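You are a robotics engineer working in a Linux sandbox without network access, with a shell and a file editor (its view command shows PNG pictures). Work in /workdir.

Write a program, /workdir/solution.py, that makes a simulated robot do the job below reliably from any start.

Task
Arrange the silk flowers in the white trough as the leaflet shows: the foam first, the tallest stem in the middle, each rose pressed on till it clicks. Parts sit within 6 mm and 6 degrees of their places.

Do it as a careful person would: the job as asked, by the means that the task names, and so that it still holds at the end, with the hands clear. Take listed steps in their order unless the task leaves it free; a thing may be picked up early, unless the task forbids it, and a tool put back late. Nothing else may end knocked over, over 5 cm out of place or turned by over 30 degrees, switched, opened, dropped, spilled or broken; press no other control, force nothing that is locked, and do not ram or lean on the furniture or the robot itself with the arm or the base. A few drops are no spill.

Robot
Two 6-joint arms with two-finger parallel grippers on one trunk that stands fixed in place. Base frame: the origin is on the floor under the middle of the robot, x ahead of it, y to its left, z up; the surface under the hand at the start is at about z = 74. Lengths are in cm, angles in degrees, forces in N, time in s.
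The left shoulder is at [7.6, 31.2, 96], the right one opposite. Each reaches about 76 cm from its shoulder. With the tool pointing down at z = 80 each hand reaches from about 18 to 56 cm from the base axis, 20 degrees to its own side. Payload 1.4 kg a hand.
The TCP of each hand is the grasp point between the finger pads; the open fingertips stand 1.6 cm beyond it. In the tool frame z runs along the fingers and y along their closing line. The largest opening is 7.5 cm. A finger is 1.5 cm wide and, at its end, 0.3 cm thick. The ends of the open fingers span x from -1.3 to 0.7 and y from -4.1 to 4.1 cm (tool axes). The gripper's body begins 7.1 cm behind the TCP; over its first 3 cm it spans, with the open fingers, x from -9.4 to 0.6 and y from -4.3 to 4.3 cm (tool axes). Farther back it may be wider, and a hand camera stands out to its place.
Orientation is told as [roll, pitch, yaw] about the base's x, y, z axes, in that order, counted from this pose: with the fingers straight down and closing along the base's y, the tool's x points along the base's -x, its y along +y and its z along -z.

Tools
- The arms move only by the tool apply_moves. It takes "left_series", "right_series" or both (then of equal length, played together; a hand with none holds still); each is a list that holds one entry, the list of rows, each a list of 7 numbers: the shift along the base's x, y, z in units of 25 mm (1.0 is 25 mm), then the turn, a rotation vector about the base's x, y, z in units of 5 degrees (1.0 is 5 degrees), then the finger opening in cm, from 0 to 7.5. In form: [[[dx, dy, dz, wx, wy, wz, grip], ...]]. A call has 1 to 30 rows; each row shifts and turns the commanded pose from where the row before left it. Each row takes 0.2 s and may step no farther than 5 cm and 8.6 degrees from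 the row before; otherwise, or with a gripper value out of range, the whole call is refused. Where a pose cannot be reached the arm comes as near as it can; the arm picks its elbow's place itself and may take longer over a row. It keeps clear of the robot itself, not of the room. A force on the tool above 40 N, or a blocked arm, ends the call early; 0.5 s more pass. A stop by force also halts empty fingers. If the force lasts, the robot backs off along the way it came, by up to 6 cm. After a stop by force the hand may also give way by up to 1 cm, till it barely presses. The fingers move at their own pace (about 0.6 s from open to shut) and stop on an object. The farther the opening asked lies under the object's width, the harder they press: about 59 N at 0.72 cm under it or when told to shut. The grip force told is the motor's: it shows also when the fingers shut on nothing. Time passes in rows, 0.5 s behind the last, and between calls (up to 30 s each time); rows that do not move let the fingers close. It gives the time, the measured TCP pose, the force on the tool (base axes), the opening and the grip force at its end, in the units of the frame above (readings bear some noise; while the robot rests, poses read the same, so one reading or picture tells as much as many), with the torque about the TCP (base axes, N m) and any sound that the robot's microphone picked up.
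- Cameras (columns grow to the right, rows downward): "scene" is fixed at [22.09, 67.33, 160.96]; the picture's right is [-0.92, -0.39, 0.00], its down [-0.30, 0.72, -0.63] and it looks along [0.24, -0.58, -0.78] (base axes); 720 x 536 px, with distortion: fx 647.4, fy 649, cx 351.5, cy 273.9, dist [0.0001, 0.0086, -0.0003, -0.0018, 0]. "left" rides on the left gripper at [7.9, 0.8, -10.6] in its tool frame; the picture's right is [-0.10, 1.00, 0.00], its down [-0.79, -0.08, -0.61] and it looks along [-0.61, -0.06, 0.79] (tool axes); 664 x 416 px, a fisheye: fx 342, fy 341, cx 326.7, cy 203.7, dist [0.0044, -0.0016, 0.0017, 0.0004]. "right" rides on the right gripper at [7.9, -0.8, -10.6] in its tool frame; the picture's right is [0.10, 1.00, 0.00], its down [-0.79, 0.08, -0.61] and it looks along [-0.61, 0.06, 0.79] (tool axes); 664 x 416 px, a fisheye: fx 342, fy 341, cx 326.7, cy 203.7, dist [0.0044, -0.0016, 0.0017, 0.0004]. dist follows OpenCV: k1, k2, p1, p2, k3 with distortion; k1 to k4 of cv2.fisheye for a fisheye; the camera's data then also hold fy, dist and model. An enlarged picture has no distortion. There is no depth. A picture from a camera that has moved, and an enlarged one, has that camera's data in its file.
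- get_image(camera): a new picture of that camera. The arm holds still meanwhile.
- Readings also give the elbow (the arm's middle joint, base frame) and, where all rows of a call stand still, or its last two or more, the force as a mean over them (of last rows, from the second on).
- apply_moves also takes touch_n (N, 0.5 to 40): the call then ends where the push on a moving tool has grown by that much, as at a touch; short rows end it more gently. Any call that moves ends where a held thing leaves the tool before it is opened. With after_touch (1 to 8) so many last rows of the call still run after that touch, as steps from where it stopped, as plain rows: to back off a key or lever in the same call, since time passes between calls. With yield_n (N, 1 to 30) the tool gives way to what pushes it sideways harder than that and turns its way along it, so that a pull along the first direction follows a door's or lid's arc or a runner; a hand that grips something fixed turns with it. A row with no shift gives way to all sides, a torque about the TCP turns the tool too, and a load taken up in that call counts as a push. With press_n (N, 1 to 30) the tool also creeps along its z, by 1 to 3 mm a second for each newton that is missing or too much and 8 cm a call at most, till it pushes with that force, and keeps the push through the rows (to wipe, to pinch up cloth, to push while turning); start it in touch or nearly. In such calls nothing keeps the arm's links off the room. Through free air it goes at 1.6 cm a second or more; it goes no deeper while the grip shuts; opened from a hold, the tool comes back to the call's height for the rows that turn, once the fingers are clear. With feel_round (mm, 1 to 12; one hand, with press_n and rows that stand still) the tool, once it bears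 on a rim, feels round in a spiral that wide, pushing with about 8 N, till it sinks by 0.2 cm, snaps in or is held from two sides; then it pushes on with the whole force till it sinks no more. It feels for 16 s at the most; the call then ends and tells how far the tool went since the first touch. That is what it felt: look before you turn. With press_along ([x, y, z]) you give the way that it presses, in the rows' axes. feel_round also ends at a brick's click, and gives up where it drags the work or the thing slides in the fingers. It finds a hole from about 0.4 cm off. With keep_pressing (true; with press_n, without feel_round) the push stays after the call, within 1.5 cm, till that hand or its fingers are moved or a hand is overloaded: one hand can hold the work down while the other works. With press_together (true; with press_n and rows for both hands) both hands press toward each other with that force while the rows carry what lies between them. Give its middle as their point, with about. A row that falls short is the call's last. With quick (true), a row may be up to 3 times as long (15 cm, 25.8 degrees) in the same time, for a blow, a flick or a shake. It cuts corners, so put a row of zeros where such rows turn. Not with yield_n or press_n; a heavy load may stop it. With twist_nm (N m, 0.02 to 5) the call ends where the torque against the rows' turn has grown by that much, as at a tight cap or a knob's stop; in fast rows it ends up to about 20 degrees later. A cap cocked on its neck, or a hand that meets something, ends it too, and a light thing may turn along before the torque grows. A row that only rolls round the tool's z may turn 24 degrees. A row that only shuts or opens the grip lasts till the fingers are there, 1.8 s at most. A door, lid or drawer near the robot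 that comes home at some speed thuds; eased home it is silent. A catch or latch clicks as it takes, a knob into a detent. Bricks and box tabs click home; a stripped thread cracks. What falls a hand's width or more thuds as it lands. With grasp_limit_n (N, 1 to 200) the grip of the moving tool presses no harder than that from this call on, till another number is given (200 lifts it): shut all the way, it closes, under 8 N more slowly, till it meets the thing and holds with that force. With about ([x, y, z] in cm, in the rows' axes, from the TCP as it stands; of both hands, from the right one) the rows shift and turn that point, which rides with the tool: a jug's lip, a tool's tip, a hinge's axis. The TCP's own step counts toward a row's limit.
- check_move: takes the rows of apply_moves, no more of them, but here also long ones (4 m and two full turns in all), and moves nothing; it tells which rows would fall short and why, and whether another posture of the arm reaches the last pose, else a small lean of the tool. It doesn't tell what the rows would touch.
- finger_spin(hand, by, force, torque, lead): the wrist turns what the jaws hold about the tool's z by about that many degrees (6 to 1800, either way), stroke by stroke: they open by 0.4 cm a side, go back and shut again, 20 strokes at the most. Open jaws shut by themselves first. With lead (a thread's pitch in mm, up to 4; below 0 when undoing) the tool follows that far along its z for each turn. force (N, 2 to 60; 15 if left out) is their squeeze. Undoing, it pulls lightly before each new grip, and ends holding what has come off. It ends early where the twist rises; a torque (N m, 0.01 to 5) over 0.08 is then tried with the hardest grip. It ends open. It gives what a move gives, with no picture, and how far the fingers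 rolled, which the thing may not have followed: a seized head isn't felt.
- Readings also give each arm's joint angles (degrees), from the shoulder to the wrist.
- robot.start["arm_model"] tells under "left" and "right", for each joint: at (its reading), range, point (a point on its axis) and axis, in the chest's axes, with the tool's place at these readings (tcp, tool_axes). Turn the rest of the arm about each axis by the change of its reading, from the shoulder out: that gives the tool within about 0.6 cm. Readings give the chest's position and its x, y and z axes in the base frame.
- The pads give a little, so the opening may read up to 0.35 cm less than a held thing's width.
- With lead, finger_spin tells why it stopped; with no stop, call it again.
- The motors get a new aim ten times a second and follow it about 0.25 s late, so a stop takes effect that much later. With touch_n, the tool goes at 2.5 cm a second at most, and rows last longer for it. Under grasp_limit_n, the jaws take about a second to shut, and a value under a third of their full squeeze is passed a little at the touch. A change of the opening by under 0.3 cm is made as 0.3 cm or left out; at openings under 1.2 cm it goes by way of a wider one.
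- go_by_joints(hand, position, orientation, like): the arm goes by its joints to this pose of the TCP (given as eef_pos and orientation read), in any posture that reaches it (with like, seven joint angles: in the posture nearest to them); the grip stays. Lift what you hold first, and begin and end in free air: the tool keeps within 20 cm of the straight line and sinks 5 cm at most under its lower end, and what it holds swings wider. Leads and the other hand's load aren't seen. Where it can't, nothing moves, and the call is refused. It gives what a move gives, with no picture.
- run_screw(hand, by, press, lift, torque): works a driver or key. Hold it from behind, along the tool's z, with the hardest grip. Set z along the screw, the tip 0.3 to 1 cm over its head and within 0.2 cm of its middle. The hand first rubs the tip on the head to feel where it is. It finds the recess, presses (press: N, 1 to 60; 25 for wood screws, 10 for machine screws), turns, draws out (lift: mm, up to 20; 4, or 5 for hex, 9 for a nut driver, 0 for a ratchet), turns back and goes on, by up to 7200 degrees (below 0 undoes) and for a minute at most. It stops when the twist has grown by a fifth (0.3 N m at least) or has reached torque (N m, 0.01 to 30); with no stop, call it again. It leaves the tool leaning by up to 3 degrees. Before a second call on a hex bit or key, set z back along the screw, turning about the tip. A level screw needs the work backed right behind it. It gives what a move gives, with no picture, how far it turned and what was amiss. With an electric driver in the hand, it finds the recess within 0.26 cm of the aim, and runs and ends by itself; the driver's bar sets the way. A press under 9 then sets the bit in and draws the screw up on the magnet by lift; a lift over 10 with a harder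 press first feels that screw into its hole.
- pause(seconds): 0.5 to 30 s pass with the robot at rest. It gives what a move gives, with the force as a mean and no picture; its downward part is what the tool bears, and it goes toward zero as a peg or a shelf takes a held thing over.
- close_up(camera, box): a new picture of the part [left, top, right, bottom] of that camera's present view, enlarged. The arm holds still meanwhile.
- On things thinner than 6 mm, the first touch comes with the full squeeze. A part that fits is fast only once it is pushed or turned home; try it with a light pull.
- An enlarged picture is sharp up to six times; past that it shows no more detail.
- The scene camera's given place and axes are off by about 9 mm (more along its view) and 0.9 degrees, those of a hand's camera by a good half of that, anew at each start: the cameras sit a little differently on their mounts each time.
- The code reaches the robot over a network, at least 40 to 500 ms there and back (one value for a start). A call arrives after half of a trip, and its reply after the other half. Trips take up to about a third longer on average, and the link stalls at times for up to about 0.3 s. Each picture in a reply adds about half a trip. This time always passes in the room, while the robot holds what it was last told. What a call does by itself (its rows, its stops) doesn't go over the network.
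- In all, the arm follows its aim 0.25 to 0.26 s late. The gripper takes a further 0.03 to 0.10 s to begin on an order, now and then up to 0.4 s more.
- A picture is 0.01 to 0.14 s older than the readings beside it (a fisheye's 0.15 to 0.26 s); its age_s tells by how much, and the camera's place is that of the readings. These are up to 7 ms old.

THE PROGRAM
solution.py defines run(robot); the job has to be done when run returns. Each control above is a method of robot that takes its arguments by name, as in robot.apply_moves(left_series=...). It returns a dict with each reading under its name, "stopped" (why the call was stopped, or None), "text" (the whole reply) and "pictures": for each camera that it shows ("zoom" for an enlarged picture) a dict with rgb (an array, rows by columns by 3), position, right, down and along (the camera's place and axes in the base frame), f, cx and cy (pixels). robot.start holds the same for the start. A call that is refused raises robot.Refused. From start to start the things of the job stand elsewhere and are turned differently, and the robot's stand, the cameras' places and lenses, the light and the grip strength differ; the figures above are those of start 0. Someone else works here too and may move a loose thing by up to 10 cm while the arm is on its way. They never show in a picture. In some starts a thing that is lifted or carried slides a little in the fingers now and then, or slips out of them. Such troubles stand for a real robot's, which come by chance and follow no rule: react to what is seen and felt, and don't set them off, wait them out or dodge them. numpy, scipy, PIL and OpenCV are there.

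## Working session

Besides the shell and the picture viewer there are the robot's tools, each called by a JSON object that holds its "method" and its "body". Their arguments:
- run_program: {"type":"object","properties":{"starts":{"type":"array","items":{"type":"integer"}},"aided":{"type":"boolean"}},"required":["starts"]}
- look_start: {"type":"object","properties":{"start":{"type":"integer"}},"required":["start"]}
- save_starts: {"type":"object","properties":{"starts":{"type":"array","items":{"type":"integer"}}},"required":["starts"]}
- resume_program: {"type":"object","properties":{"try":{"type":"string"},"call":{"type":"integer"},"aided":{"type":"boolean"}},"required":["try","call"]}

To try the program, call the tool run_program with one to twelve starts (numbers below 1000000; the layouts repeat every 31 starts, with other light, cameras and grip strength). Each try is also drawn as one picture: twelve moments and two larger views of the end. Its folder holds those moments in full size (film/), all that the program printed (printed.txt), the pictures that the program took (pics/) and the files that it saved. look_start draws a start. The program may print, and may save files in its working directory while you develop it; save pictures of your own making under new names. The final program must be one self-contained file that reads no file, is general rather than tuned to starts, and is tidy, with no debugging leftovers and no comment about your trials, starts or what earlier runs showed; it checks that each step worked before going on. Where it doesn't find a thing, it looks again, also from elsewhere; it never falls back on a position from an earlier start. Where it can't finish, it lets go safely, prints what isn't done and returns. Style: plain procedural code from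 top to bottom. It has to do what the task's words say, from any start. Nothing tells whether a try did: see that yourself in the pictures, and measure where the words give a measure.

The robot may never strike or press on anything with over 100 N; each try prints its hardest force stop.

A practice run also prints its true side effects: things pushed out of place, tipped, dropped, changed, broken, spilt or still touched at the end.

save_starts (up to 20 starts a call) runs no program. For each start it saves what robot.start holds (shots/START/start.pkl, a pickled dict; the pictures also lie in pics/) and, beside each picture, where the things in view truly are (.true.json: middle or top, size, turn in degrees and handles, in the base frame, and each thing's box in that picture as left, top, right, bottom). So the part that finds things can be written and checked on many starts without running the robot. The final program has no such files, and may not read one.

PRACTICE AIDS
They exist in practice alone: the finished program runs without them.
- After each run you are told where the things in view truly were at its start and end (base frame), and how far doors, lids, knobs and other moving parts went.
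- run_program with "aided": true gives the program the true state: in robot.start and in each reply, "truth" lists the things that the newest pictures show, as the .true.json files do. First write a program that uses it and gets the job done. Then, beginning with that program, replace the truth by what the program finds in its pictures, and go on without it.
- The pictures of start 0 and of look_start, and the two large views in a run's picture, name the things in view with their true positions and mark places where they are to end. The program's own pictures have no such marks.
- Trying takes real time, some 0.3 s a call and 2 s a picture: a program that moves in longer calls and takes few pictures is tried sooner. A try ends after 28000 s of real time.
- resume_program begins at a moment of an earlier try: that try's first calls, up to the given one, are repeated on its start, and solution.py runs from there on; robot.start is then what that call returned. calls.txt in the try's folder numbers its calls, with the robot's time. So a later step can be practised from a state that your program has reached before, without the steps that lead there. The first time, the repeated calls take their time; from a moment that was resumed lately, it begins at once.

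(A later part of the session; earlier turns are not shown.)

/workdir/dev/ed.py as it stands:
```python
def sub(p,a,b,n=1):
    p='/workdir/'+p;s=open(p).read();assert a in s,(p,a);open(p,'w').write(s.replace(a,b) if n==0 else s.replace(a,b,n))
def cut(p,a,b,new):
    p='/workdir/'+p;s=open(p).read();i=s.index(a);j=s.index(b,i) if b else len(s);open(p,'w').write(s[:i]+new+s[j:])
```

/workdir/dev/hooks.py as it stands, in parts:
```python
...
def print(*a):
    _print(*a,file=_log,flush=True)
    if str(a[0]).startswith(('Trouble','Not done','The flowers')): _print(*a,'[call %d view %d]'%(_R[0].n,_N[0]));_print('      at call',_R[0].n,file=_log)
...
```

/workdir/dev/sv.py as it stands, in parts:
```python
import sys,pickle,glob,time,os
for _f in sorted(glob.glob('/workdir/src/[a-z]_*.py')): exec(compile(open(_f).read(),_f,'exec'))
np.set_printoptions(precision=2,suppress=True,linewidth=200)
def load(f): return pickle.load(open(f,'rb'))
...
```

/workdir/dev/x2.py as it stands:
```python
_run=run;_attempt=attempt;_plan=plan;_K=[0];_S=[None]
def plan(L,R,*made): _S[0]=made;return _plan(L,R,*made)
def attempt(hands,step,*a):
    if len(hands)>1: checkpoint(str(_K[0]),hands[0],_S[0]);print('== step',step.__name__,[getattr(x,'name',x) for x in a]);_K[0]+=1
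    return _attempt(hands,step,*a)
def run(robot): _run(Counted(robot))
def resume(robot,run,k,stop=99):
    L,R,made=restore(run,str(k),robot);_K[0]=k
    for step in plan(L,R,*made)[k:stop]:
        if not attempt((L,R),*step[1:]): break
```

```bash
cd /workdir; cat src/f_look.py src/h_run.py
```

```text
# ---------------------------------------------------------------- looking

def view_of(picture, pose, white):
    return SimpleNamespace(rgb=picture["rgb"].astype(np.float32) / white, pose=pose, f=picture["f"],
                           fy=picture.get("fy", picture["f"]), cx=picture["cx"], cy=picture["cy"],
                           dist=picture.get("dist"), model=picture.get("model"), cover=[])


def snap(hand, points=None, margin=18):
    """A picture from a hand's camera: the whole view, or enlarged round the points."""
    if points is None:
        picture = hand.robot.get_image(camera=hand.name)["pictures"][hand.name]
    else:
        lens = view_of(hand.lens, tool(hand) @ hand.mount, hand.white)
        size = np.array(lens.rgb.shape[1::-1])
        pixels = np.clip(project(lens, np.asarray(points)), 0, size)
        half = np.clip((pixels.max(0) - pixels.min(0)).max() / 2 + margin, 45, 207)
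        middle = np.clip((pixels.max(0) + pixels.min(0)) / 2, half, size - half)
        box = [int(c) for c in (*(middle - half), *(middle + half))]
        picture = hand.robot.close_up(camera=hand.name, box=box)["pictures"]["zoom"]
    hand.read = camera_pose(picture) @ inverse(hand.told_mount)
    return view_of(picture, tool(hand) @ hand.mount, hand.white)


def screened(view, hand, thing):
    """The view, with everything noted that may hide parts of the thing; for None, only the hands with their loads."""
    view.cover = placed(view.pose @ inverse(hand.mount), gripper_shape(hand.width))
    view.cover += arm_shape(hand.other)
    view.cover += [p for t in hand.things if (held(t) if thing is None else not rides_on(t, thing))
                   for p in placed(where(t), t.shape, plain=True)]
    return view


def calibrate(hand):
    """Finds how the camera sits on the hand, from the open fingertips against the far background."""
    tips = fingertips_shape(hand.width)
    best = (0, None)
    for azimuth, tilt in ((15, 62), (35, 70), (0, 75)):
        move(hand, tool_pose(hand.base + (30, 0, 104), hand.side * azimuth, tilt))
        view = snap(hand, corners([p for p in tips if p.colour], tool(hand)), 25)
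        pose, quality = best_fit([view], tips, tool(hand), (0.6, 0.6, 0.6, 0.1, 0.1, 3), 0.9)
        best = max(best, (quality, inverse(pose) @ view.pose), key=lambda b: b[0])
        if quality > 0.8:
            break
    if best[0] < 0.5:
        raise Trouble(f"the {hand.name} camera does not show the fingertips")
    hand.mount = best[1]


def anchor(hand, view, thing, pose):
    """A thing that stands on the table was seen at a pose. Shares the difference out between the
    thing's place and the hand's errors (a Kalman step), so that the hand and its view agree with it."""
    relative = inverse(tool(hand)) @ pose
    tcp, seen = hand.read[:3, 3], hand.read @ relative
    seen = turn_about(tcp, turn_between(seen[:3, 2], UP)) @ seen
    lever = np.r_[np.radians(np.cross(UP, seen[:3, 3] - tcp)[:2]), 1]
    noise = 3.0 ** 2 * np.outer(lever, lever) + np.diag([0.8, 0.8, 0.5]) ** 2
    state = np.r_[thing.local[:2, 3], heading(thing.local[:3, 0])]
    news = np.r_[seen[:2, 3], heading(seen[:3, 0])] - state
    news[2] = (news[2] + 180) % 360 - 180
    print('   anchor', hand.name, thing.name, news, 'none' if thing.doubt is None else round(news @ np.linalg.solve(thing.doubt + noise, news), 1))
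    if thing.doubt is None or news @ np.linalg.solve(thing.doubt + noise, news) > 16:
        thing.doubt = np.eye(3) * 1e4
    gain = thing.doubt @ np.linalg.inv(thing.doubt + noise)
    thing.doubt = thing.doubt - gain @ thing.doubt
    x, y, yaw = state + gain @ news
    thing.local = frame((x, y, thing.local[2, 3]), turn((0, 0, yaw)))
    correct(hand, thing.local @ inverse(relative))
    view.pose = tool(hand) @ hand.mount


def sight(hand, thing, reach=6.0, swing=15.0):
    """Looks for a thing on the table from where the hand is. Gives the view, or None if it isn't seen."""
    shape, slack = whole(thing, hand.things), (2, 2, 2, 5, 5, 5)
    view = screened(snap(hand), hand, thing)
    pose, quality = best_fit([view], shape, thing.local, slack, tries=0)
    if quality < 0.85:
        guess, _ = search(view, shape, thing.local, reach, swing)
        pose, quality = max((pose, quality), best_fit([view], shape, guess, slack, 0.8), key=lambda r: r[1])
    if quality < 0.7 or np.linalg.norm(turn_between(pose[:3, 2], UP)) > 12:
        return None
    anchor(hand, view, thing, pose)
    return view


def sight_stem(hand, stem, points):
    """An enlarged view of the points, with the hand anchored on the head of a standing stem; None if that isn't seen."""
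    view = screened(snap(hand, points, 30), hand, None)
    head = stem.shape + [lathe([(1, -1), (1, stem.grip - 5)], sides=6)]
    head += [p for t in hand.things if t is not stem and not held(t)
             for p in placed(inverse(where(stem)) @ where(t), t.shape, plain=True)]
    pose, quality = best_fit([view], head, where(stem), (1, 1, 1, 1.5, 1.5, 0.01), 0.9, (0, 0, stem.grip))
    if quality < 0.6:
        return None
    view.pose = where(stem) @ inverse(pose) @ view.pose
    correct(hand, view.pose @ inverse(hand.mount))
    return view


def close_look(hand, thing, points, margin=18):
    """An enlarged view of the points, with the hand anchored on a thing in it; None if that isn't seen."""
    view = screened(snap(hand, points, margin), hand, thing)
    pose, quality = best_fit([view], whole(thing, hand.things), thing.local, (1, 1, 1, 2, 2, 2), 0.85)
    if quality < 0.65:
        return None
    anchor(hand, view, thing, pose)
    return view


def view_pose(hand, point, azimuth, elevation, distance, lift=16):
    """The tool pose from which the camera sees a point, lift degrees clear of the fingertips."""
    pose = tool_pose((0, 0, 0), azimuth, 52.4 + lift - elevation)
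    sight_line = towards(azimuth) * np.cos(np.radians(elevation)) - UP * np.sin(np.radians(elevation))
    return frame(point - sight_line * distance - apply(pose, hand.told_mount[:3, 3])) @ pose


def look_from(hand, points, azimuth, elevation, distance, screens=(), unlike=None):
    """Takes the hand to a free pose near the wished one from which its camera sees the points, past the
    things in screens and from well aside of the azimuth unlike. Gives the azimuth that it looks in."""
    middle = (points.max(0) + points.min(0)) / 2
    body, near = loaded(hand), obstacles(hand)
    other = arm_shape(hand.other) + [p for t in screens for p in placed(where(t), t.shape)]
    lens = view_of(hand.lens, np.eye(4), hand.white)
    queue = sorted((abs(a) / 8 + abs(e) / 8 + abs(d) / 4, False, azimuth + a, elevation + e, distance + d)
                   for a in range(-32, 33, 8) for e in (0, -8, 8, 16, -16) for d in (0, 4, -4, 8, 13))
    barred = []
    while queue and len(barred) < 10:
        cost, weighed, *wish = heapq.heappop(queue)
        pose = view_pose(hand, middle, *wish)
        if not weighed:
            if (unlike is None or abs(wish[0] - unlike) > 22) and reach_margin(hand, pose) > 5 and clearance(body, pose, near) > 4:
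                lens.pose = pose @ hand.mount
                seen = in_picture(lens, project(lens, points), 15) & ~blocked(other + placed(pose, body), lens.pose[:3, 3], points)
                heapq.heappush(queue, (cost + 12 * (1 - seen.mean()), True, *wish))
        elif all(np.linalg.norm(pose[:3, 3] - place) > 4.5 for place in barred):
            route = route_to(hand, pose)
            if route:
                print('   look', hand.name, np.round(wish), 'cost %.1f' % cost, len(barred))
                travel(hand, pose, route)
                return wish[0]
            barred.append(pose[:3, 3])
    raise Trouble(f"the {hand.name} hand finds no place to look from")


def locate(hand, thing):
    """Finds a thing on the table near its last known place, from one lookout after another.
    Where it stands well away from that place, a second look has to bear that out."""
    for swing, elevation, distance, reach in ((0, 50, 37, 9), (0, 60, 42, 15), (25, 55, 40, 15), (-25, 55, 40, 15), (0, 50, 36, 15)):
        place = thing.local[:3, 3]
        look_from(hand, apply(thing.local, thing.cloud[::20]), outward(hand, place) + swing, elevation, distance)
        if sight(hand, thing, reach, 37.5) and np.linalg.norm(thing.local[:3, 3] - place) < 3:
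            return
    raise Trouble(f"the {thing.name} is not to be seen")


def stereo(hand, ground, points, azimuths, elevation, distance, screens=()):
    """Two enlarged views of the points from different sides, as poses on the thing ground.
    The hand starts at the nearer lookout."""
    local = apply(inverse(ground.local), points)
    facing = heading(tool(hand)[:3, 1]) - 90
    views, taken = [], None
    for azimuth in sorted(azimuths, key=lambda a: abs(a - facing)):
        taken = look_from(hand, apply(ground.local, local), azimuth, elevation, distance, screens, taken)
        view = close_look(hand, ground, apply(ground.local, local))
        if view is None and sight(hand, ground, 12):
            view = close_look(hand, ground, apply(ground.local, local))
        if view is None:
            raise Trouble(f"the {ground.name} is not where it was")
        views.append((view, inverse(ground.local) @ view.pose))
    for view, relative in views:
        view.pose = ground.local @ relative
    return [view for view, _ in views]


# ---------------------------------------------------------------- the job

def load_of(hand):
    return next((t for t in hand.things if t.on is hand), None)


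def withdraw(hand):
    """Takes a hand away from the work: up with what it holds, or else open, back and out of the way."""
    points = obstacles(hand)
    if load_of(hand):
        rise = next((z for z in range(9) if clearance(loaded(hand), raised(tool(hand), z), points) > 1.5), 8)
        move(hand, raised(tool(hand), rise + 0.5), pace=1.0)
        return
    if clearance(loaded(hand), tool(hand), points) < 1.5:
        open_to(hand, min(7.5, max(hand.grip, hand.width + 1.5)))
        move(hand, tool(hand) @ BACK_OFF, pace=1.5)
    park(hand)


def attempt(hands, step, *arguments):
    """Does a step, beginning anew after any trouble. Tells whether it got done."""
    for k in range(4):
        try:
            for hand in hands if k else ():
                withdraw(hand)
            step(*arguments)
            return True
        except (Trouble, hands[0].robot.Refused) as trouble:
            print(f"Trouble: {trouble}.")
    return False


def survey(left, right, stem_stand, rose_stand):
    for hand, stand in ((left, stem_stand), (right, rose_stand)):
        calibrate(hand)
        locate(hand, stand)


def set_foam(hand, foam, trough):
    if foam.on is None:
        locate(hand.other, trough)
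        park(hand.other)
        take_foam(hand, foam, trough)
    if held(foam):
        put_foam(hand, foam, trough)
    check_foam(hand.other, foam, trough)


def set_stem(hand, stem, foam, hole):
    depth = DEPTH - 0.15 if "stem" in stem.name else 1.6
    park(hand.other)
    if stem.on is not foam and not held(stem):
        take_part(hand, stem, apply(foam.local, (hole, 0, FOAM_HEIGHT - depth)))
    if held(stem):
        put_stem(hand, stem, foam, hole, depth)
    check_stem(hand.other, stem, foam)


def set_rose(hand, rose, stem, foam):
    park(hand.other)
    if rose.on is not stem and not held(rose):
        take_part(hand, rose, seat_of(stem))
    if held(rose):
        put_rose(hand, rose, stem, foam)


def plan(left, right, trough, foam, stem_stand, rose_stand, stems, roses):
    """The steps in the leaflet's order: what each is about, its function and its arguments."""
    holes = (0, 4.6, -4.6, 9.2, -9.2, 13.2, -13.2)
    planting = [(stem.name, set_stem, left, stem, foam, hole) for stem, hole in zip(stems, holes)]
    pressing = [(roses[r].name, set_rose, right, roses[r], stems[s], foam) for r, s in ((1, 3), (3, 4), (2, 1), (4, 2), (0, 0))]
    return [("first look", survey, left, right, stem_stand, rose_stand), ("foam", set_foam, left, foam, trough),
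            *planting[:5], *pressing, *planting[5:]]


def run(robot):
    trough, foam, stem_stand, rose_stand, stems, roses = made = make_things()
    things = [trough, foam, stem_stand, rose_stand, *stems, *roses]
    left, right = hands = make_hand(robot, "left", things), make_hand(robot, "right", things)
    left.other, right.other = right, left
    steps = plan(left, right, *made)
    while steps and attempt(hands, *steps[0][1:]):
        steps.pop(0)
    for hand in hands:
        attempt([hand], park, hand)
    if steps:
        print("Not done: " + ", ".join(step[0] for step in steps) + ".")
    else:
        print("The flowers are arranged.")
```

```bash
cd /workdir; cat src/g_steps.py; cat dev/hooks.py
```

```text
# ---------------------------------------------------------------- the steps

def make_things():
    """The things of the job, at the places where the search for them begins."""
    trough = make_thing("trough", TROUGH, on_table(49, 4, -90))
    foam = make_thing("foam", FOAM, on_table(37, 1, -90), width=3.1)
    stem_stand = make_thing("stem stand", STEM_STAND, on_table(50, 37, -90))
    rose_stand = make_thing("rose stand", ROSE_STAND, on_table(50, -29, -90))
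    kinds = [("tall stem", 17.9), ("medium stem", 14.3), ("medium stem", 14.3), ("short stem", 10.7), ("short stem", 10.7)]
    shapes = [(name, stem_shape(length), length - 1.5, 1.25) for name, length in kinds] + [("leaf sprig", SPRIG, 12.0, 1.9)] * 2
    stems = [make_thing(name, shape, frame((*at, SEAT)), stem_stand, grip, width)
             for (name, shape, grip, width), at in zip(shapes, TUBES)]
    roses = [make_thing(colour + " rose", rose_shape(colour), frame((*at, SEAT)), rose_stand, 2.7, 3.66)
             for colour, at in zip(("pink", "blue", "white", "blue", "white"), CUPS)]
    return trough, foam, stem_stand, rose_stand, stems, roses


def park(hand):
    """Takes an empty hand out of the way and opens it."""
    rest = tool_pose(hand.base + (26, 0, 106), 0, 35)
    if np.linalg.norm(between(tool(hand), rest)[:3]) > 3:
        travel(hand, rest)
    if hand.grip < 7.5:
        open_to(hand, 7.5)


def hold(hand, thing, pose):
    """Moves the held thing to a pose close by."""
    goal = pose @ inverse(thing.local)
    move(hand, goal, pace=1.0)
    settle(hand, goal, pivot=thing.local[:3, 3])


def lower(hand, thing, pose, step=0.5):
    """Takes the held thing straight down to a pose in short steps, each aimed anew. Tells how far above it it stopped."""
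    goal = pose @ inverse(thing.local)
    left, behind = tool(hand)[2, 3] - goal[2, 3], 0.0
    while left > 0.1 and behind < 1.2:
        wanted = max(0.0, left - step)
        move(hand, raised(goal, wanted), pace=0.3)
        left = tool(hand)[2, 3] - goal[2, 3]
        behind = max(0.0, behind + left - wanted - 0.05)
    show(hand, 'lower %.2f %.2f' % (left, behind))
    return left


def take_foam(hand, foam, trough):
    locate(hand, foam)
    grasps = [tool_pose((0, 0, FOAM_HEIGHT + 0.4), 0, tilt) for tilt in range(20, 50, 5)]
    grasp = max(grasps, key=lambda g: min(12, *(reach_margin(hand, raised(t.local, z) @ g) for t in (foam, trough) for z in (0, 9))))
    open_to(hand, 7.5)
    travel(hand, raised(foam.local, 3.5) @ grasp)
    if not sight(hand, foam):
        raise Trouble("the foam is not where it was")
    move(hand, raised(foam.local, 2) @ grasp, foam.local @ grasp, pace=1.0)
    settle(hand, foam.local @ grasp, 0.15)
    shut(hand, 30)
    if not 2.5 < hand.width < FOAM_WIDTH:
        raise Trouble("the foam is not in the hand")
    attach(foam, hand, foam.local)
    move(hand, raised(tool(hand), 8), pace=1.5)


def measure_foam(eye, foam, trough, width, elevation=35):
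    """The foam's pose on the trough, as the free hand's camera sees it."""
    shape = [piece(p.points * (1, width / FOAM_WIDTH, 1), p.colour) for p in FOAM]
    points = np.r_[corners(TROUGH[:1], trough.local), corners(FOAM[:1], where(foam))][::7]
    views = [screened(view, eye, foam) for view in stereo(eye, trough, points, (15, 45), elevation, 40)]
    pose, quality = best_fit(views, shape, where(foam), (1.5, 1.5, 1.5, 4, 6, 4), 0.8)
    print('foam off', pp(inverse(trough.local) @ pose))
    if quality < 0.6:
        raise Trouble("the foam is not seen at the trough")
    return inverse(trough.local) @ pose


def put_foam(hand, foam, trough):
    eye = hand.other
    travel(hand, raised(trough.local, RIM + 1.5) @ inverse(foam.local))
    correct(hand, trough.local @ measure_foam(eye, foam, trough, hand.width) @ inverse(foam.local))
    aim = 0.0
    for _ in range(10):
        hold(hand, foam, trough.local @ frame((aim, 0, RIM + 0.7)))
        off = measure_foam(eye, foam, trough, hand.width)
        attach(foam, hand, trough.local @ off)
        if abs(off[0, 3] - aim) > 0.15 or abs(off[1, 3]) > 0.4 or np.linalg.norm(turn_of(off)) > 1.5:
            continue
        lower(hand, foam, trough.local @ frame((aim, 0, RIM - 2)))
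        off = measure_foam(eye, foam, trough, hand.width)
        attach(foam, hand, trough.local @ off)
        if off[2, 3] + 14.6 * abs(off[2, 0]) < RIM - 1.2:
            break
        aim = np.clip(aim - 0.15 * np.sign(off[2, 0]), -0.3, 0.3)
        move(hand, raised(tool(hand), RIM + 1.5 - off[2, 3]), pace=1.0)
    else:
        raise Trouble("the foam does not go into the trough")
    lower(hand, foam, raised(trough.local, FLOOR), 0.8)
    open_to(hand, 7.0)
    attach(foam, trough, raised(trough.local, FLOOR))
    move(hand, raised(tool(hand), 6))


def check_foam(eye, foam, trough):
    """Sees that the foam lies flat on the trough's floor. From then on the two are found as one."""
    off = measure_foam(eye, foam, trough, FOAM_WIDTH, 45)
    attach(foam, trough, trough.local @ off)
    if off[2, 3] + 14.6 * abs(off[2, 0]) > FLOOR + 0.5:
        raise Trouble("the foam is not down in the trough")
    pose = where(foam)
    attach(foam, None, raised(on_table(*pose[:2, 3], heading(pose[:3, 0])), FLOOR))
    foam.doubt = trough.doubt
    attach(trough, foam, trough.local)


BACK_OFF = frame((0, 0, -5))
ACROSS = 52


def upright(position, azimuth):
    return frame(position, turn((0, 0, azimuth)))


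def ease(hand, poses, opening, points):
    """How easily the hand takes up the poses: the least of its clearance (cm) and its reach."""
    body = gripper_shape(opening)
    reach = min(reach_margin(hand, pose) for pose in poses) / 8
    return min(reach, 1.5) if reach < 0 else min(reach, 1.5, *(clearance(body, pose, points) for pose in poses))


def best_azimuth(hand, foot, grasp, rise, opening, points, widest=180):
    """The azimuth, up to widest either way, from which the hand best gets at a part with its foot there,
    backs off it and lifts it; with its merit."""
    options = []
    for swing in range(-70, 71, 7):
        azimuth = outward(hand, foot) + swing
        pose = upright(foot, azimuth) @ grasp
        poses = [pose, pose @ frame((0, 0, -2.5)), pose @ BACK_OFF, raised(pose, rise / 2), raised(pose, rise)]
        if abs(azimuth) <= widest:
            options.append((ease(hand, poses, opening, points) - abs(swing) / 150, azimuth))
    return max(options)


def plan_grasp(hand, part, goal):
    """The azimuth and the grasp with which to take an upright part, so that it can be set down with its foot at the goal."""
    points = obstacles(hand, part)
    tilts, widest = ((40, 45, 50, 35, 55), ACROSS) if "rose" in part.name else ((35, 40, 30, 45, 50, 55), 180)
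    options = []
    for k, tilt in enumerate(tilts):
        grasp = tool_pose((0, 0, part.grip), 0, tilt)
        here, azimuth = best_azimuth(hand, where(part)[:3, 3], grasp, 4.5, part.width + 2, points)
        there, az2 = best_azimuth(hand, goal, grasp, 3.5 if "rose" in part.name else 6.0, part.width + 1, points, widest)
        options.append((min(here, there) + 0.1 * (here + there) - 0.05 * k, azimuth, grasp, here, there, tilt, az2))
    best = max(options, key=lambda option: option[0])
    print('plan', part.name, 'az %.0f here %.2f there %.2f tilt %d az2 %d' % (best[1], *best[3:]))
    return best[1:3]


def along(thing, *heights):
    return apply(where(thing), [(0, 0, z) for z in heights])


def fit_upright(views, hand, thing, slack, enough=0.85):
    """Fits a round thing in a hand's views; slack is sideways (cm), lengthways (cm) and lean (degrees)."""
    views = [screened(view, hand, thing) for view in views]
    side, length, lean = slack
    return best_fit(views, whole(thing, hand.things), where(thing), (side, side, length, lean, lean, 0.01), enough, (0, 0, thing.grip))


def take_part(hand, part, goal):
    """Draws a stem, sprig or rose out of its stand."""
    stand = part.on
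    locate(hand, stand)
    azimuth, grasp = plan_grasp(hand, part, goal)
    attach(part, stand, upright(where(part)[:3, 3], azimuth))
    open_to(hand, part.width + 2)
    travel(hand, where(part) @ grasp @ BACK_OFF)
    seen = "stem" in part.name and sight_stem(hand, part, along(part, part.grip + 1.5, part.grip - 5))
    if not (seen or sight(hand, stand)):
        raise Trouble(f"the {part.name} is not where it was")
    move(hand, where(part) @ grasp @ frame((0, 0, -3)), where(part) @ grasp, pace=1.0)
    settle(hand, where(part) @ grasp, 0.15)
    shut(hand, 200)
    show(hand, 'shut')
    if abs(hand.width - part.width) > 0.45:
        raise Trouble(f"the {part.name} is not in the hand")
    attach(part, hand, where(part))
    move(hand, raised(tool(hand), 4.8), pace=1.0)


def measure_stem(eye, stem, foam, heights, slack):
    """A stem's pose at the foam and the quality of that, as the free hand's camera sees it at those heights."""
    hole = apply(inverse(foam.local), where(stem)[:3, 3])[0]
    rings = apply(foam.local, [(x, 0, FOAM_HEIGHT) for x in HOLES if abs(x - hole) < 8])
    others = [t for t in eye.things if rides_on(t, foam) and t.grip and not rides_on(t, stem)]
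    views = stereo(eye, foam, np.r_[along(stem, *heights), rings], (-25 * eye.side, -60 * eye.side), 28, 34, others)
    return fit_upright(views, eye, stem, slack)


def put_stem(hand, stem, foam, hole, depth):
    """Sets a stem or sprig into a hole of the foam and lets go of it at that depth."""
    eye = hand.other
    mouth = (hole, 0, FOAM_HEIGHT)
    _, azimuth = best_azimuth(hand, apply(foam.local, mouth) - UP * depth, inverse(stem.local), depth + 2.5, stem.width + 1, obstacles(hand))
    travel(hand, upright(apply(foam.local, mouth) + UP * 2.5, azimuth) @ inverse(stem.local))
    for k in range(6):
        pose, quality = measure_stem(eye, stem, foam, (0, 3, 6, stem.grip), (1.2, 1.0, 4))
        if quality < 0.5:
            raise Trouble(f"the {stem.name} is not seen over the foam")
        correct(hand, pose @ inverse(stem.local))
        off, lean = pose[:3, 3] - apply(foam.local, mouth), turn_between(pose[:3, 2], UP)
        print('stem off', off, lean)
        straight = turn(lean) @ pose[:3, :3]
        hold(hand, stem, frame(apply(foam.local, mouth) + UP * 0.6, straight))
        if k and np.linalg.norm(off[:2]) < 0.25 and np.linalg.norm(lean) < 1.5:
            break
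    lower(hand, stem, frame(apply(foam.local, mouth) - UP * depth, straight), 0.7)
    open_to(hand, stem.width + 1)
    attach(stem, foam, frame(apply(foam.local, mouth) - UP * DEPTH, straight))
    move(hand, tool(hand) @ BACK_OFF, pace=1.5)


def check_stem(eye, stem, foam):
    """Sees that a stem or sprig stands all the way down in its hole, and notes how it leans."""
    pose, quality = measure_stem(eye, stem, foam, (4, 7, stem.grip + 2), (0.5, 0.7, 3))
    print('in foam', pp(inverse(foam.local) @ pose))
    if quality < 0.5:
        raise Trouble(f"the {stem.name} is not seen in the foam")
    attach(stem, foam, pose)


def measure_rose(hand, rose, stem):
    """Finds the held rose against the stem below it, where the lines of sight from both hands meet.
    Gives its offset from its seat."""
    points = np.r_[along(stem, stem.grip - 4, stem.grip), along(rose, 0, 3)]
    lines = []
    for eye in (hand, hand.other):
        view = sight_stem(eye, stem, points)
        if view is None:
            raise Trouble(f"the {stem.name} is not seen under the {rose.name}")
        pose, quality = best_fit([screened(view, eye, rose)], SOCKET, where(rose), (1, 1, 1, 2, 2, 0.01), 0.85, (0, 0, 0.6))
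        if quality < 0.55:
            raise Trouble(f"the {rose.name} is not seen over its stem")
        attach(rose, hand, pose)
        lines.append((pose[:3, 3], unit(pose[:3, 3] - view.pose[:3, 3])))
    aside = [np.eye(3) - 0.98 * np.outer(way, way) for _, way in lines]
    foot = np.linalg.solve(sum(aside), sum(a @ point for a, (point, _) in zip(aside, lines)))
    attach(rose, hand, frame(foot, pose[:3, :3]))
    print('rose off', pp(frame(-seat_of(stem)) @ where(rose)), 'gap', lines[0][0] - foot, lines[1][0] - foot)
    return foot - seat_of(stem)


def seat_of(stem):
    return along(stem, stem.grip + 0.6)[0]


def press(hand):
    """Presses straight down till a click is heard, then eases off. The soft joints yield outward and
    upward under the load, so the command leads the other way. Tells whether it clicked."""
    start = tool(hand)
    ahead = towards(outward(hand, start[:3, 3]))
    lead = np.r_[-0.3 * ahead - 0.5 * UP, 0.85 * np.cross(UP, ahead)]
    for k in range(40):
        drift = between(tool(hand), start) * (1, 1, 0, 1, 1, 1)
        lead += 0.15 * drift
        stopped = play(hand, rows_of(lead + 0.6 * drift, 0.4) + [np.zeros(6)] * 2)
        clicked = any(word in str(hand.reply.get("heard")) for word in ("snap", "click"))
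        if clicked or stopped or hand.reply[hand.name + "_force"][2] > 32 or np.linalg.norm(drift[:2]) > 0.8:
            break
    show(hand, 'pressed %s %s %s %s' % (clicked, k, lead, between(start, tool(hand))))
    for k in range(30):
        drift = between(tool(hand), start)
        if drift[2] < 0.45 and hand.reply[hand.name + "_force"][2] < 4:
            break
        play(hand, rows_of(drift * (0.8, 0.8, 0, 0.8, 0.8, 0.8) - 2 * lead, 0.5) + [np.zeros(6)] * 2)
    show(hand, 'eased %s %s' % (k, between(start, tool(hand))))
    return clicked


def put_rose(hand, rose, stem, foam):
    eye = hand.other
    _, azimuth = best_azimuth(hand, seat_of(stem), inverse(rose.local), 3.5, rose.width + 1, obstacles(hand), ACROSS)
    travel(hand, upright(seat_of(stem) + UP * 3.4, azimuth) @ inverse(rose.local))
    points = np.r_[along(stem, stem.grip - 3, stem.grip - 1, stem.grip), along(rose, 0, 0.5)]
    others = [t for t in hand.things if rides_on(t, foam) and t.grip and t is not stem]
    print('az', azimuth)
    look_from(eye, points, max(azimuth - 65, -ACROSS), 12, 33, others, azimuth)
    sight(eye, foam)
    for k in range(8):
        off = measure_rose(hand, rose, stem)
        straight = turn(turn_between(where(rose)[:3, 2], where(stem)[:3, 2])) @ where(rose)[:3, :3]
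        hold(hand, rose, frame(seat_of(stem) + UP * 1.3, straight))
        if k and np.linalg.norm(off[:2]) < 0.2:
            lower(hand, rose, frame(seat_of(stem) + UP * 0.4, straight), 0.35)
            off = measure_rose(hand, rose, stem)
            if off[2] < 0.65 and np.linalg.norm(off[:2]) < 0.25:
                break
            move(hand, raised(tool(hand), 1.5), pace=0.5)
    else:
        raise Trouble(f"the {rose.name} does not go on its pin")
    park(eye)
    if not press(hand):
        raise Trouble(f"the {rose.name} does not click")
    open_to(hand, rose.width + 1)
    attach(rose, stem, frame(seat_of(stem), where(stem)[:3, :3]))
    move(hand, tool(hand) @ BACK_OFF, pace=1.5)


import pickle as _pk, os as _os, time as _time
np.set_printoptions(precision=2,suppress=True,linewidth=200)
_N=[0]
_log=open('log.txt','w');_print=print
def print(*a):
    _print(*a,file=_log,flush=True)
    if str(a[0]).startswith(('Trouble','Not done','The flowers')): _print(*a,'[call %d view %d]'%(_R[0].n,_N[0]));_print('      at call',_R[0].n,file=_log)
_R=[None]
_snap=snap
def snap(hand,*a,**k):
    v=_snap(hand,*a,**k);_N[0]+=1;v.n=_N[0];v.tool=tool(hand);v.read=hand.read;v.hand=hand.name;v.white=hand.white;v.joints=hand.reply[hand.name+'_joint angles'];v.width=hand.width
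    d=dict(vars(v));d['rgb']=cv2.imencode('.webp',np.clip(v.rgb*hand.white+.5,0,255).astype(np.uint8),[cv2.IMWRITE_WEBP_QUALITY,101])[1]
    _pk.dump(d,open(f'v{v.n:03d}.pkl','wb'));return v
_best_fit=best_fit
def best_fit(views,shape,pose,slack,*a,**k):
    t=_time.time();r=_best_fit(views,shape,pose,slack,*a,**k)
    ns=[v.n for v in views if hasattr(v,'n')];d=inverse(pose)@r[0]
    _pk.dump(dict(ns=ns,poses=[v.pose for v in views],hands=[v.cover for v in views],shape=shape,guess=pose,slack=slack,pose=r[0],q=r[1],a=a,k=k),open(f'f{_N[0]:03d}_{len([f for f in _os.listdir(".") if f.startswith("f%03d_"%_N[0])])}.pkl','wb'))
    print('   fit',ns,len(shape),shape[0].colour,'q %.2f'%r[1],r[0][:3,3],'moved',d[:3,3],turn_of(d).round(1),'%.1fs'%(_time.time()-t))
    return r
def show(h,tag=''):
    r=h.reply;n=h.name;print(tag,r['time_s'],tool(h)[:3,3],r[n+'_orientation'],'F',r.get(n+'_mean force',r[n+'_force']),'w',r[n+'_width'],r[n+'_gripper_force'],'off',h.offset,'ask',turn_of(h.askew).round(1),r['stopped'] or '',[l for l in r['text'].split('\n') if 'sound' in l.lower() or 'click' in l.lower()] or '')
class Counted:
    def __init__(s,robot,n=0): s.r=robot;s.n=n;s.start=robot.start;s.Refused=robot.Refused;_R[0]=s
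    def __getattr__(s,name):
        f=getattr(s.r,name)
        def g(**k):
            r=f(**k);s.n+=1
            if r.get('stopped') or 'heard' in r['text']: print('   !! call',s.n,name,'stopped:',r.get('stopped'),'| heard:',repr(r.get('heard')))
            if 'short' in r['text']: print('   ! short',s.n,name,[l.replace('would fall short','').replace('the arm would meet the robot','').replace(' reaches the last pose','')[:130] for l in r['text'].split('\n') if 'short' in l])
            return r
        return g
def checkpoint(tag,L,*state):
    robot=L.robot;L.robot=L.other.robot=None
    _pk.dump((robot.n,_N[0],L,state),open(f'cp_{tag}.pkl','wb'));L.robot=L.other.robot=robot;print('== checkpoint',tag,'call',robot.n,'t',L.reply['time_s'])
def restore(run,tag,robot):
    import glob
    n,_N[0],L,state=_pk.load(open(glob.glob(f'/workdir/runs/{run}*/cp_{tag}.pkl')[0],'rb'));L.robot=L.other.robot=Counted(robot,n);return (L,L.other,*state)
def pp(p): return f'{p[:3,3]} lean {turn_between(UP,p[:3,2])[:2].round(1)} yaw {heading(p[:3,0]):.1f}'
```

View /workdir/start0/pics/000_scene.png

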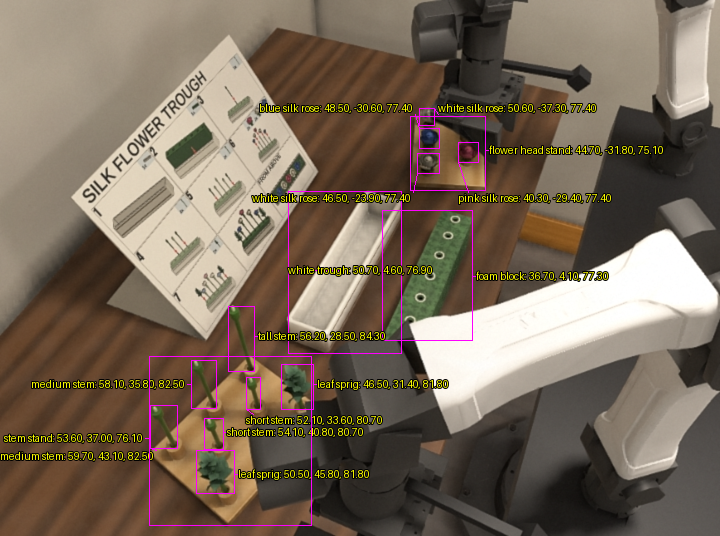

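```bash
cd /workdir; ls runs | tail -20; ls runs/032_start8 | grep -v pkl; cat dev/x5.py; cat dev/ed.py; df -h /workdir | tail -1; ls shots/0 shots/0/pics; python3 -c "
import json,glob
for f in glob.glob('shots/0/pics/*scene*.true.json'): print(json.dumps(json.load(open(f)))[:2500])"
```

```text
027_start10
028_start10
029_start10
030_start0
030_start1
030_start2
030_start3
030_start4
030_start5
031_start0
031_start1
031_start2
031_start3
031_start6
031_start7
032_start3
032_start7
032_start8
032_start9
033_start8
calls.txt
film
film.png
log.txt
pics
printed.txt
solution.py
exec(open('/workdir/dev/x2.py').read())
def truth(robot_reply,name):
    return [t['centre'] for t in robot_reply.get('truth',[]) if name in t['name']]
def lean_of(eye,stem,foam):
    pose,q=measure_stem(eye,stem,foam,(4,7,stem.grip+2),(0.7,0.3,3))
    attach(stem,foam,pose)
    hole=min(HOLES,key=lambda x:abs(x-stem.local[0,3]))
    top=along(stem,stem.grip+2.6)[0]
    off=(top-apply(foam.local,(hole,0,0)))*(1,1,0)
    T=eye.robot.get_image(camera='scene')
    tr=T.get('truth');tr=tr['things'] if isinstance(tr,dict) else tr
    fo=[t for t in tr if 'foam' in t['name']]
    ro=min([t for t in tr if 'rose' in t['name']],key=lambda t:np.linalg.norm(t['centre']-top))
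    print('LEAN',stem.name,hole,off[:2],'q %.2f'%q,pp(stem.local),'true',np.array(ro['centre'])-(49.7,4.1-hole,0),fo and fo[0]['centre'])
    return off
def straighten(hand,rose,stem,foam,force,lift):
    eye=hand.other
    points=obstacles(hand,stem)
    options=[]
    for tilt in (45,50,55,60,65):
        grasp=tool_pose((0,0,rose.grip),0,tilt)
        m,az=best_azimuth(hand,where(rose)[:3,3],grasp,0,rose.width+1.2,points,ACROSS)
        options.append((m,az,tilt))
    m,az,tilt=max(options);print('PLAN',np.round(options,2).tolist())
    grasp=tool_pose((0,0,rose.grip),0,tilt)
    park(eye)
    goal=upright(where(rose)[:3,3],az)@grasp
    open_to(hand,rose.width+1.2)
    travel(hand,goal@BACK_OFF)
    if not sight_stem(hand,stem,along(stem,stem.grip-4,stem.grip+3)): print('not seen')
    move(hand,goal@frame((0,0,-3)),goal,pace=1.0);settle(hand,goal,0.1)
    shut(hand,force);show(hand,'shut')
    attach(stem,hand,where(stem))
    for k in range(5):
        attach(stem,foam,where(stem))
        off=lean_of(eye,stem,foam)
        if np.linalg.norm(off)<0.1: break
        settle(hand,frame(-off)@tool(hand),0.04)
    if lift: settle(hand,raised(tool(hand),lift),0.04)
    open_to(hand,rose.width+1.2)
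    lean_of(eye,stem,foam)
    move(hand,tool(hand)@BACK_OFF,pace=1.5)
    park(hand)
def run(robot):
    L,R,made=restore('032_start8','12',robot)
    trough,foam,stem_stand,rose_stand,stems,roses=made
    park(R)
    for r,s in ((0,0),(2,1),(4,2)):
        lean_of(L,stems[s],foam)
        straighten(R,roses[r],stems[s],foam,6,0)
        lean_of(L,stems[s],foam)
def sub(p,a,b,n=1):
    p='/workdir/'+p;s=open(p).read();assert a in s,(p,a);open(p,'w').write(s.replace(a,b) if n==0 else s.replace(a,b,n))
def cut(p,a,b,new):
    p='/workdir/'+p;s=open(p).read();i=s.index(a);j=s.index(b,i) if b else len(s);open(p,'w').write(s[:i]+new+s[j:])
/dev/vda        252G  4.5G   77G   6% /
shots/0:
pics
start.pkl

shots/0/pics:
000_left.json
000_left.png
000_left.true.json
000_right.json
000_right.png
000_right.true.json
000_scene.json
000_scene.png
000_scene.true.json
{"time_s": 0.0, "things": [{"name": "white trough", "centre": [50.7, 4.6, 76.9], "size": [30.8, 7.0, 5.8], "yaw": -91.0, "tilt": 0, "foot_top_z": [74.0, 79.7], "box": [288, 191, 401, 353]}, {"name": "foam block", "centre": [36.7, 4.1, 77.3], "size": [29.2, 5.4, 6.6], "yaw": -90.0, "tilt": 0, "foot_top_z": [74.0, 80.6], "box": [382, 210, 472, 340]}, {"name": "short stem", "centre": [54.1, 40.8, 80.7], "size": [1.4, 1.4, 10.7], "yaw": -105.0, "tilt": 0, "foot_top_z": [75.3, 86.0], "box": [204, 418, 223, 449]}, {"name": "medium stem", "centre": [59.7, 43.1, 82.5], "size": [1.4, 1.4, 14.3], "yaw": -106.0, "tilt": 2, "foot_top_z": [75.3, 89.6], "box": [150, 405, 177, 448]}, {"name": "tall stem", "centre": [56.2, 28.5, 84.3], "size": [1.4, 1.4, 17.9], "yaw": -106.0, "tilt": 2, "foot_top_z": [75.3, 93.2], "box": [228, 306, 254, 371]}, {"name": "medium stem", "centre": [58.1, 35.8, 82.5], "size": [1.4, 1.4, 14.3], "yaw": -106.0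, "tilt": 2, "foot_top_z": [75.3, 89.6], "box": [191, 360, 216, 408]}, {"name": "short stem", "centre": [52.1, 33.6, 80.7], "size": [1.4, 1.4, 10.7], "yaw": -105.0, "tilt": 0, "foot_top_z": [75.3, 86.0], "box": [246, 377, 260, 409]}, {"name": "leaf sprig", "centre": [50.5, 45.8, 81.8], "size": [3.2, 3.0, 12.8], "yaw": -105.0, "tilt": 2, "foot_top_z": [75.3, 88.2], "box": [196, 450, 234, 493]}, {"name": "leaf sprig", "centre": [46.5, 31.4, 81.8], "size": [3.2, 3.0, 12.8], "yaw": -105.0, "tilt": 2, "foot_top_z": [75.3, 88.2], "box": [281, 364, 313, 409]}, {"name": "blue silk rose", "centre": [42.4, -36.1, 77.4], "size": [3.9, 3.9, 4.1], "yaw": -73.0, "tilt": 0, "foot_top_z": [75.3, 79.4]}, {"name": "white silk rose", "centre": [50.6, -37.3, 77.4], "size": [3.9, 3.9, 4.1], "yaw": -73.0, "tilt": 0, "foot_top_z": [75.3, 79.4], "box": [419, 108, 434, 125]}, {"name": "pink silk rose", "centre": [40.3, -29.4, 77.4], "size": [3.9, 3.9, 4.1], "yaw": -73.0, "tilt": 0, "foot_top_z": [75.3, 79.4], "box": [458, 142, 478, 162]}, {"name": "white silk rose", "centre": [46.5, -23.9, 77.4], "size": [3.9, 3.9, 4.1], "yaw": -73.0, "tilt": 0, "foot_top_z": [75.3, 79.4], "box": [417, 153, 439, 173]}, {"name": "blue silk rose", "centre": [48.5, -30.6, 77.4], "size": [3.9, 3.9, 4.1], "yaw": -73.0, "tilt": 0, "foot_top_z": [75.3, 79.4], "box": [419, 128, 439, 148]}, {"name": "flower head stand", "centre": [44.7, -31.8, 75.1], "size": [20.0, 14.0, 2.2], "yaw": -73.0, "tilt": 0, "foot_top_z": [74.0, 76.1], "box": [410, 116, 485, 190]}, {"name": "stem stand", "centre": 
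```

```bash
cd /workdir; cat > dev/build.py <<'E'
import glob,sys
src=''.join(open(f).read() for f in sorted(glob.glob('/workdir/src/[a-z]_*.py')))
if len(sys.argv)>1:
    src+='\n\n'+open('/workdir/dev/hooks.py').read()
    if sys.argv[1]!='-': src+='\n\n'+open(sys.argv[1]).read().replace("exec(open('/workdir/dev/x2.py').read())",open('/workdir/dev/x2.py').read())
else:
    src=''.join(l for l in src.splitlines(True) if not l.rstrip().endswith('#dbg'))
open('/workdir/solution.py','w').write(src.rstrip()+'\n')
E
python3 - <<'E'
import re
exec(open('/workdir/dev/ed.py').read())
sub('src/g_steps.py',"there, az2 = best_azimuth","there, _ = best_azimuth")
sub('src/g_steps.py',", azimuth, grasp, here, there, tilt, az2))",", azimuth, grasp))")
cut('src/g_steps.py',"    best = max(options, key=lambda option: option[0])","\n\ndef along","    return max(options, key=lambda option: option[0])[1:]\n")
for f in ('e_world','f_look','g_steps'):
    p=f'/workdir/src/{f}.py';L=open(p).read().split('\n')
    L=[l+'  #dbg' if re.match(r"\s*(print|show)\(",l) and not l.endswith('#dbg') else l for l in L]
    open(p,'w').write('\n'.join(L))
E
python3 dev/build.py; grep -n "print(\|show(\|pp(" solution.py; python3 -c "import solution"; cat runs/032_start3/printed.txt | tail -30; grep -n "checkpoint" runs/032_start3/log.txt
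```

```text
1226:            print(f"Trouble: {trouble}.")
1284:        print("Not done: " + ", ".join(step[0] for step in steps) + ".")
1286:        print("The flowers are arranged.")
The flowers are arranged. [call 777 view 128]
1:== checkpoint 0 call 0 t 0.0
20:== checkpoint 1 call 18 t 20.3
68:== checkpoint 2 call 80 t 94.8
101:== checkpoint 3 call 129 t 159.7
142:== checkpoint 4 call 196 t 243.1
175:== checkpoint 5 call 244 t 307.5
213:== checkpoint 6 call 304 t 383.6
246:== checkpoint 7 call 355 t 454.8
278:== checkpoint 8 call 414 t 534.4
322:== checkpoint 9 call 490 t 631.0
354:== checkpoint 10 call 542 t 701.2
387:== checkpoint 11 call 609 t 791.9
419:== checkpoint 12 call 662 t 861.6
462:== checkpoint 13 call 721 t 933.3
```

{"method": "run_program", "body": {"starts": [11,12,13]}}

```text
start 11: the program ran to its end; ended at 1180 s after 864 calls; force stops 0; side effects: none; picture: runs/034_start11/film.png
truly, at the start (base frame, cm): white trough middle [49.7, 4.1, 76.9], turned -90.0 degrees; foam block middle [36.7, 5.6, 77.3], turned -93.0 degrees; short stem middle [54.4, 41.7, 80.7], turned -84.0 degrees; medium stem middle [58.7, 46.0, 82.5], turned -84.0 degrees; tall stem middle [60.8, 31.0, 84.3], turned -84.0 degrees; medium stem middle [59.9, 38.5, 82.5], turned -84.0 degrees; short stem middle [55.1, 34.3, 80.7], turned -84.0 degrees; leaf sprig middle [49.1, 45.1, 81.8], turned -84.0 degrees; leaf sprig middle [50.7, 30.2, 81.8], turned -84.0 degrees; blue silk rose middle [45.2, -33.4, 77.4], turned -99.0 degrees; white silk rose middle [52.1, -38.0, 77.4], turned -99.0 degrees; pink silk rose middle [46.2, -26.5, 77.4], turned -99.0 degrees; white silk rose middle [54.2, -24.2, 77.4], turned -99.0 degrees; blue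 silk rose middle [53.1, -31.1, 77.4], turned -99.0 degrees; flower head stand middle [49.2, -30.5, 75.1], turned -99.0 degrees; stem stand middle [55.2, 38.1, 76.1], turned -84.0 degrees
truly, at the end (base frame, cm): white trough middle [49.7, 4.1, 76.9], turned -90.0 degrees; foam block middle [49.7, 4.0, 78.0], turned -90.0 degrees; short stem middle [49.6, 13.2, 83.1], turned -76.0 degrees; medium stem middle [49.5, 8.5, 84.9], turned -124.0 degrees; tall stem middle [49.7, 4.0, 86.7], turned -117.0 degrees; medium stem middle [49.5, -0.8, 84.9], turned -64.0 degrees; short stem middle [49.7, -5.2, 83.1], turned -36.0 degrees; leaf sprig middle [49.6, 17.2, 84.1], turned -50.0 degrees; leaf sprig middle [49.6, -9.3, 84.2], turned -145.0 degrees; blue silk rose middle [49.7, -5.2, 89.6], turned -42.0 degrees; white silk rose middle [49.2, 8.3, 93.2], turned -88.0 degrees; pink silk rose middle [49.7, 4.0, 96.8], turned -59.0 degrees; white silk rose middle [49.2, -1.0, 93.2], turned -50.0 degrees; blue silk rose middle [49.6, 13.2, 89.6], turned -79.0 degrees; flower head stand middle [49.0, -30.5, 75.1], turned -98.0 degrees; stem stand middle [55.1, 38.0, 76.1], turned -84.0 degrees
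Trouble: the foam is not seen at the trough.
Trouble: the foam is not where it was.
Trouble: the white rose is not seen over its stem.
The flowers are arranged.

start 12: the program ran to its end; ended at 954 s after 822 calls; force stops 0; side effects: none; picture: runs/034_start12/film.png
truly, at the start (base frame, cm): white trough middle [49.7, 4.1, 76.9], turned -90.0 degrees; foam block middle [36.7, 5.4, 77.3], turned -86.0 degrees; short stem middle [51.7, 44.1, 80.7], turned -122.0 degrees; medium stem middle [57.7, 44.7, 82.5], turned -122.0 degrees; tall stem middle [50.0, 31.7, 84.3], turned -122.0 degrees; medium stem middle [54.0, 38.1, 82.5], turned -122.0 degrees; short stem middle [47.6, 37.7, 80.7], turned -122.0 degrees; leaf sprig middle [49.6, 49.9, 81.8], turned -122.0 degrees; leaf sprig middle [41.6, 37.3, 81.8], turned -122.0 degrees; blue silk rose middle [50.5, -34.0, 77.4], turned -98.0 degrees; white silk rose middle [57.5, -38.5, 77.4], turned -98.0 degrees; pink silk rose middle [51.4, -27.1, 77.4], turned -98.0 degrees; white silk rose middle [59.3, -24.6, 77.4], turned -98.0 degrees; blue silk rose middle [58.4, -31.5, 77.4], turned -98.0 degrees; stem stand middle [50.1, 40.6, 76.1], turned -122.0 degrees; flower head stand middle [54.4, -31.0, 75.1], turned -98.0 degrees
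truly, at the end (base frame, cm): white trough middle [49.7, 4.1, 76.9], turned -90.0 degrees; foam block middle [49.8, 4.1, 78.0], turned -90.0 degrees; short stem middle [50.0, 13.4, 83.1], turned 153.0 degrees; medium stem middle [50.0, 8.5, 84.9], turned -153.0 degrees; tall stem middle [50.1, 3.9, 86.7], turned -154.0 degrees; medium stem middle [50.0, -0.3, 84.9], turned -135.0 degrees; short stem middle [50.0, -5.2, 83.1], turned 171.0 degrees; leaf sprig middle [46.6, 49.3, 81.7], turned -112.0 degrees; leaf sprig middle [40.0, 35.4, 81.7], turned -124.0 degrees; blue silk rose middle [50.2, -5.4, 89.6], turned -29.0 degrees; white silk rose middle [50.3, 8.3, 93.2], turned -38.0 degrees; pink silk rose middle [50.4, 3.5, 96.8], turned -64.0 degrees; white silk rose middle [50.3, -0.1, 93.2], turned -75.0 degrees; blue silk rose middle [50.2, 13.6, 89.6], turned -38.0 degrees; stem stand middle [48.5, 39.9, 76.1], turned -116.0 degrees; flower head stand middle [54.2, -31.0, 75.1], turned -97.0 degrees
Trouble: the pink rose is not seen over its stem.
Trouble: the leaf sprig is not in the hand.
Trouble: the leaf sprig is not in the hand.
Trouble: the leaf sprig is not in the hand.
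Trouble: the leaf sprig is not in the hand.
Not done: leaf sprig, leaf sprig.

start 13: the program ran to its end; ended at 948 s after 792 calls; force stops 0; side effects: none; picture: runs/034_start13/film.png
truly, at the start (base frame, cm): white trough middle [49.7, 4.1, 76.9], turned -90.0 degrees; foam block middle [36.8, 3.3, 77.3], turned -94.0 degrees; short stem middle [55.8, 38.1, 80.7], turned -106.0 degrees; medium stem middle [61.4, 40.4, 82.5], turned -106.0 degrees; tall stem middle [57.8, 25.7, 84.3], turned -106.0 degrees; medium stem middle [59.8, 33.0, 82.5], turned -106.0 degrees; short stem middle [53.7, 30.8, 80.7], turned -106.0 degrees; leaf sprig middle [52.1, 43.1, 81.8], turned -106.0 degrees; leaf sprig middle [48.1, 28.7, 81.8], turned -106.0 degrees; blue silk rose middle [49.4, -28.7, 77.4], turned -106.0 degrees; white silk rose middle [55.7, -34.1, 77.4], turned -106.0 degrees; pink silk rose middle [51.4, -21.9, 77.4], turned -106.0 degrees; white silk rose middle [59.6, -20.7, 77.4], turned -106.0 degrees; blue silk rose middle [57.6, -27.4, 77.4], turned -106.0 degrees; flower head stand middle [53.8, -26.3, 75.1], turned -106.0 degrees; stem stand middle [55.2, 34.3, 76.1], turned -106.0 degrees
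truly, at the end (base frame, cm): white trough middle [49.7, 4.1, 76.9], turned -90.0 degrees; foam block middle [49.7, 4.0, 78.0], turned -90.0 degrees; short stem middle [49.6, 13.4, 83.1], turned -153.0 degrees; medium stem middle [49.9, 8.5, 84.9], turned -136.0 degrees; tall stem middle [49.4, 4.3, 86.7], turned -135.0 degrees; medium stem middle [49.5, -0.4, 84.9], turned -81.0 degrees; short stem middle [49.7, -5.2, 83.1], turned -44.0 degrees; leaf sprig middle [49.6, 17.2, 84.1], turned -66.0 degrees; leaf sprig middle [49.9, -9.0, 84.2], turned -168.0 degrees; blue silk rose middle [49.7, -5.2, 89.6], turned -59.0 degrees; white silk rose middle [50.1, 8.2, 93.2], turned -53.0 degrees; pink silk rose middle [49.1, 4.6, 96.8], turned -65.0 degrees; white silk rose middle [49.3, -0.1, 93.2], turned -68.0 degrees; blue silk rose middle [49.3, 13.6, 89.6], turned -39.0 degrees; flower head stand middle [53.5, -26.3, 75.1], turned -106.0 degrees; stem stand middle [55.1, 34.3, 76.1], turned -106.0 degrees
Trouble: the foam is not seen at the trough.
Trouble: the white rose is not seen over its stem.
The flowers are arranged.
```

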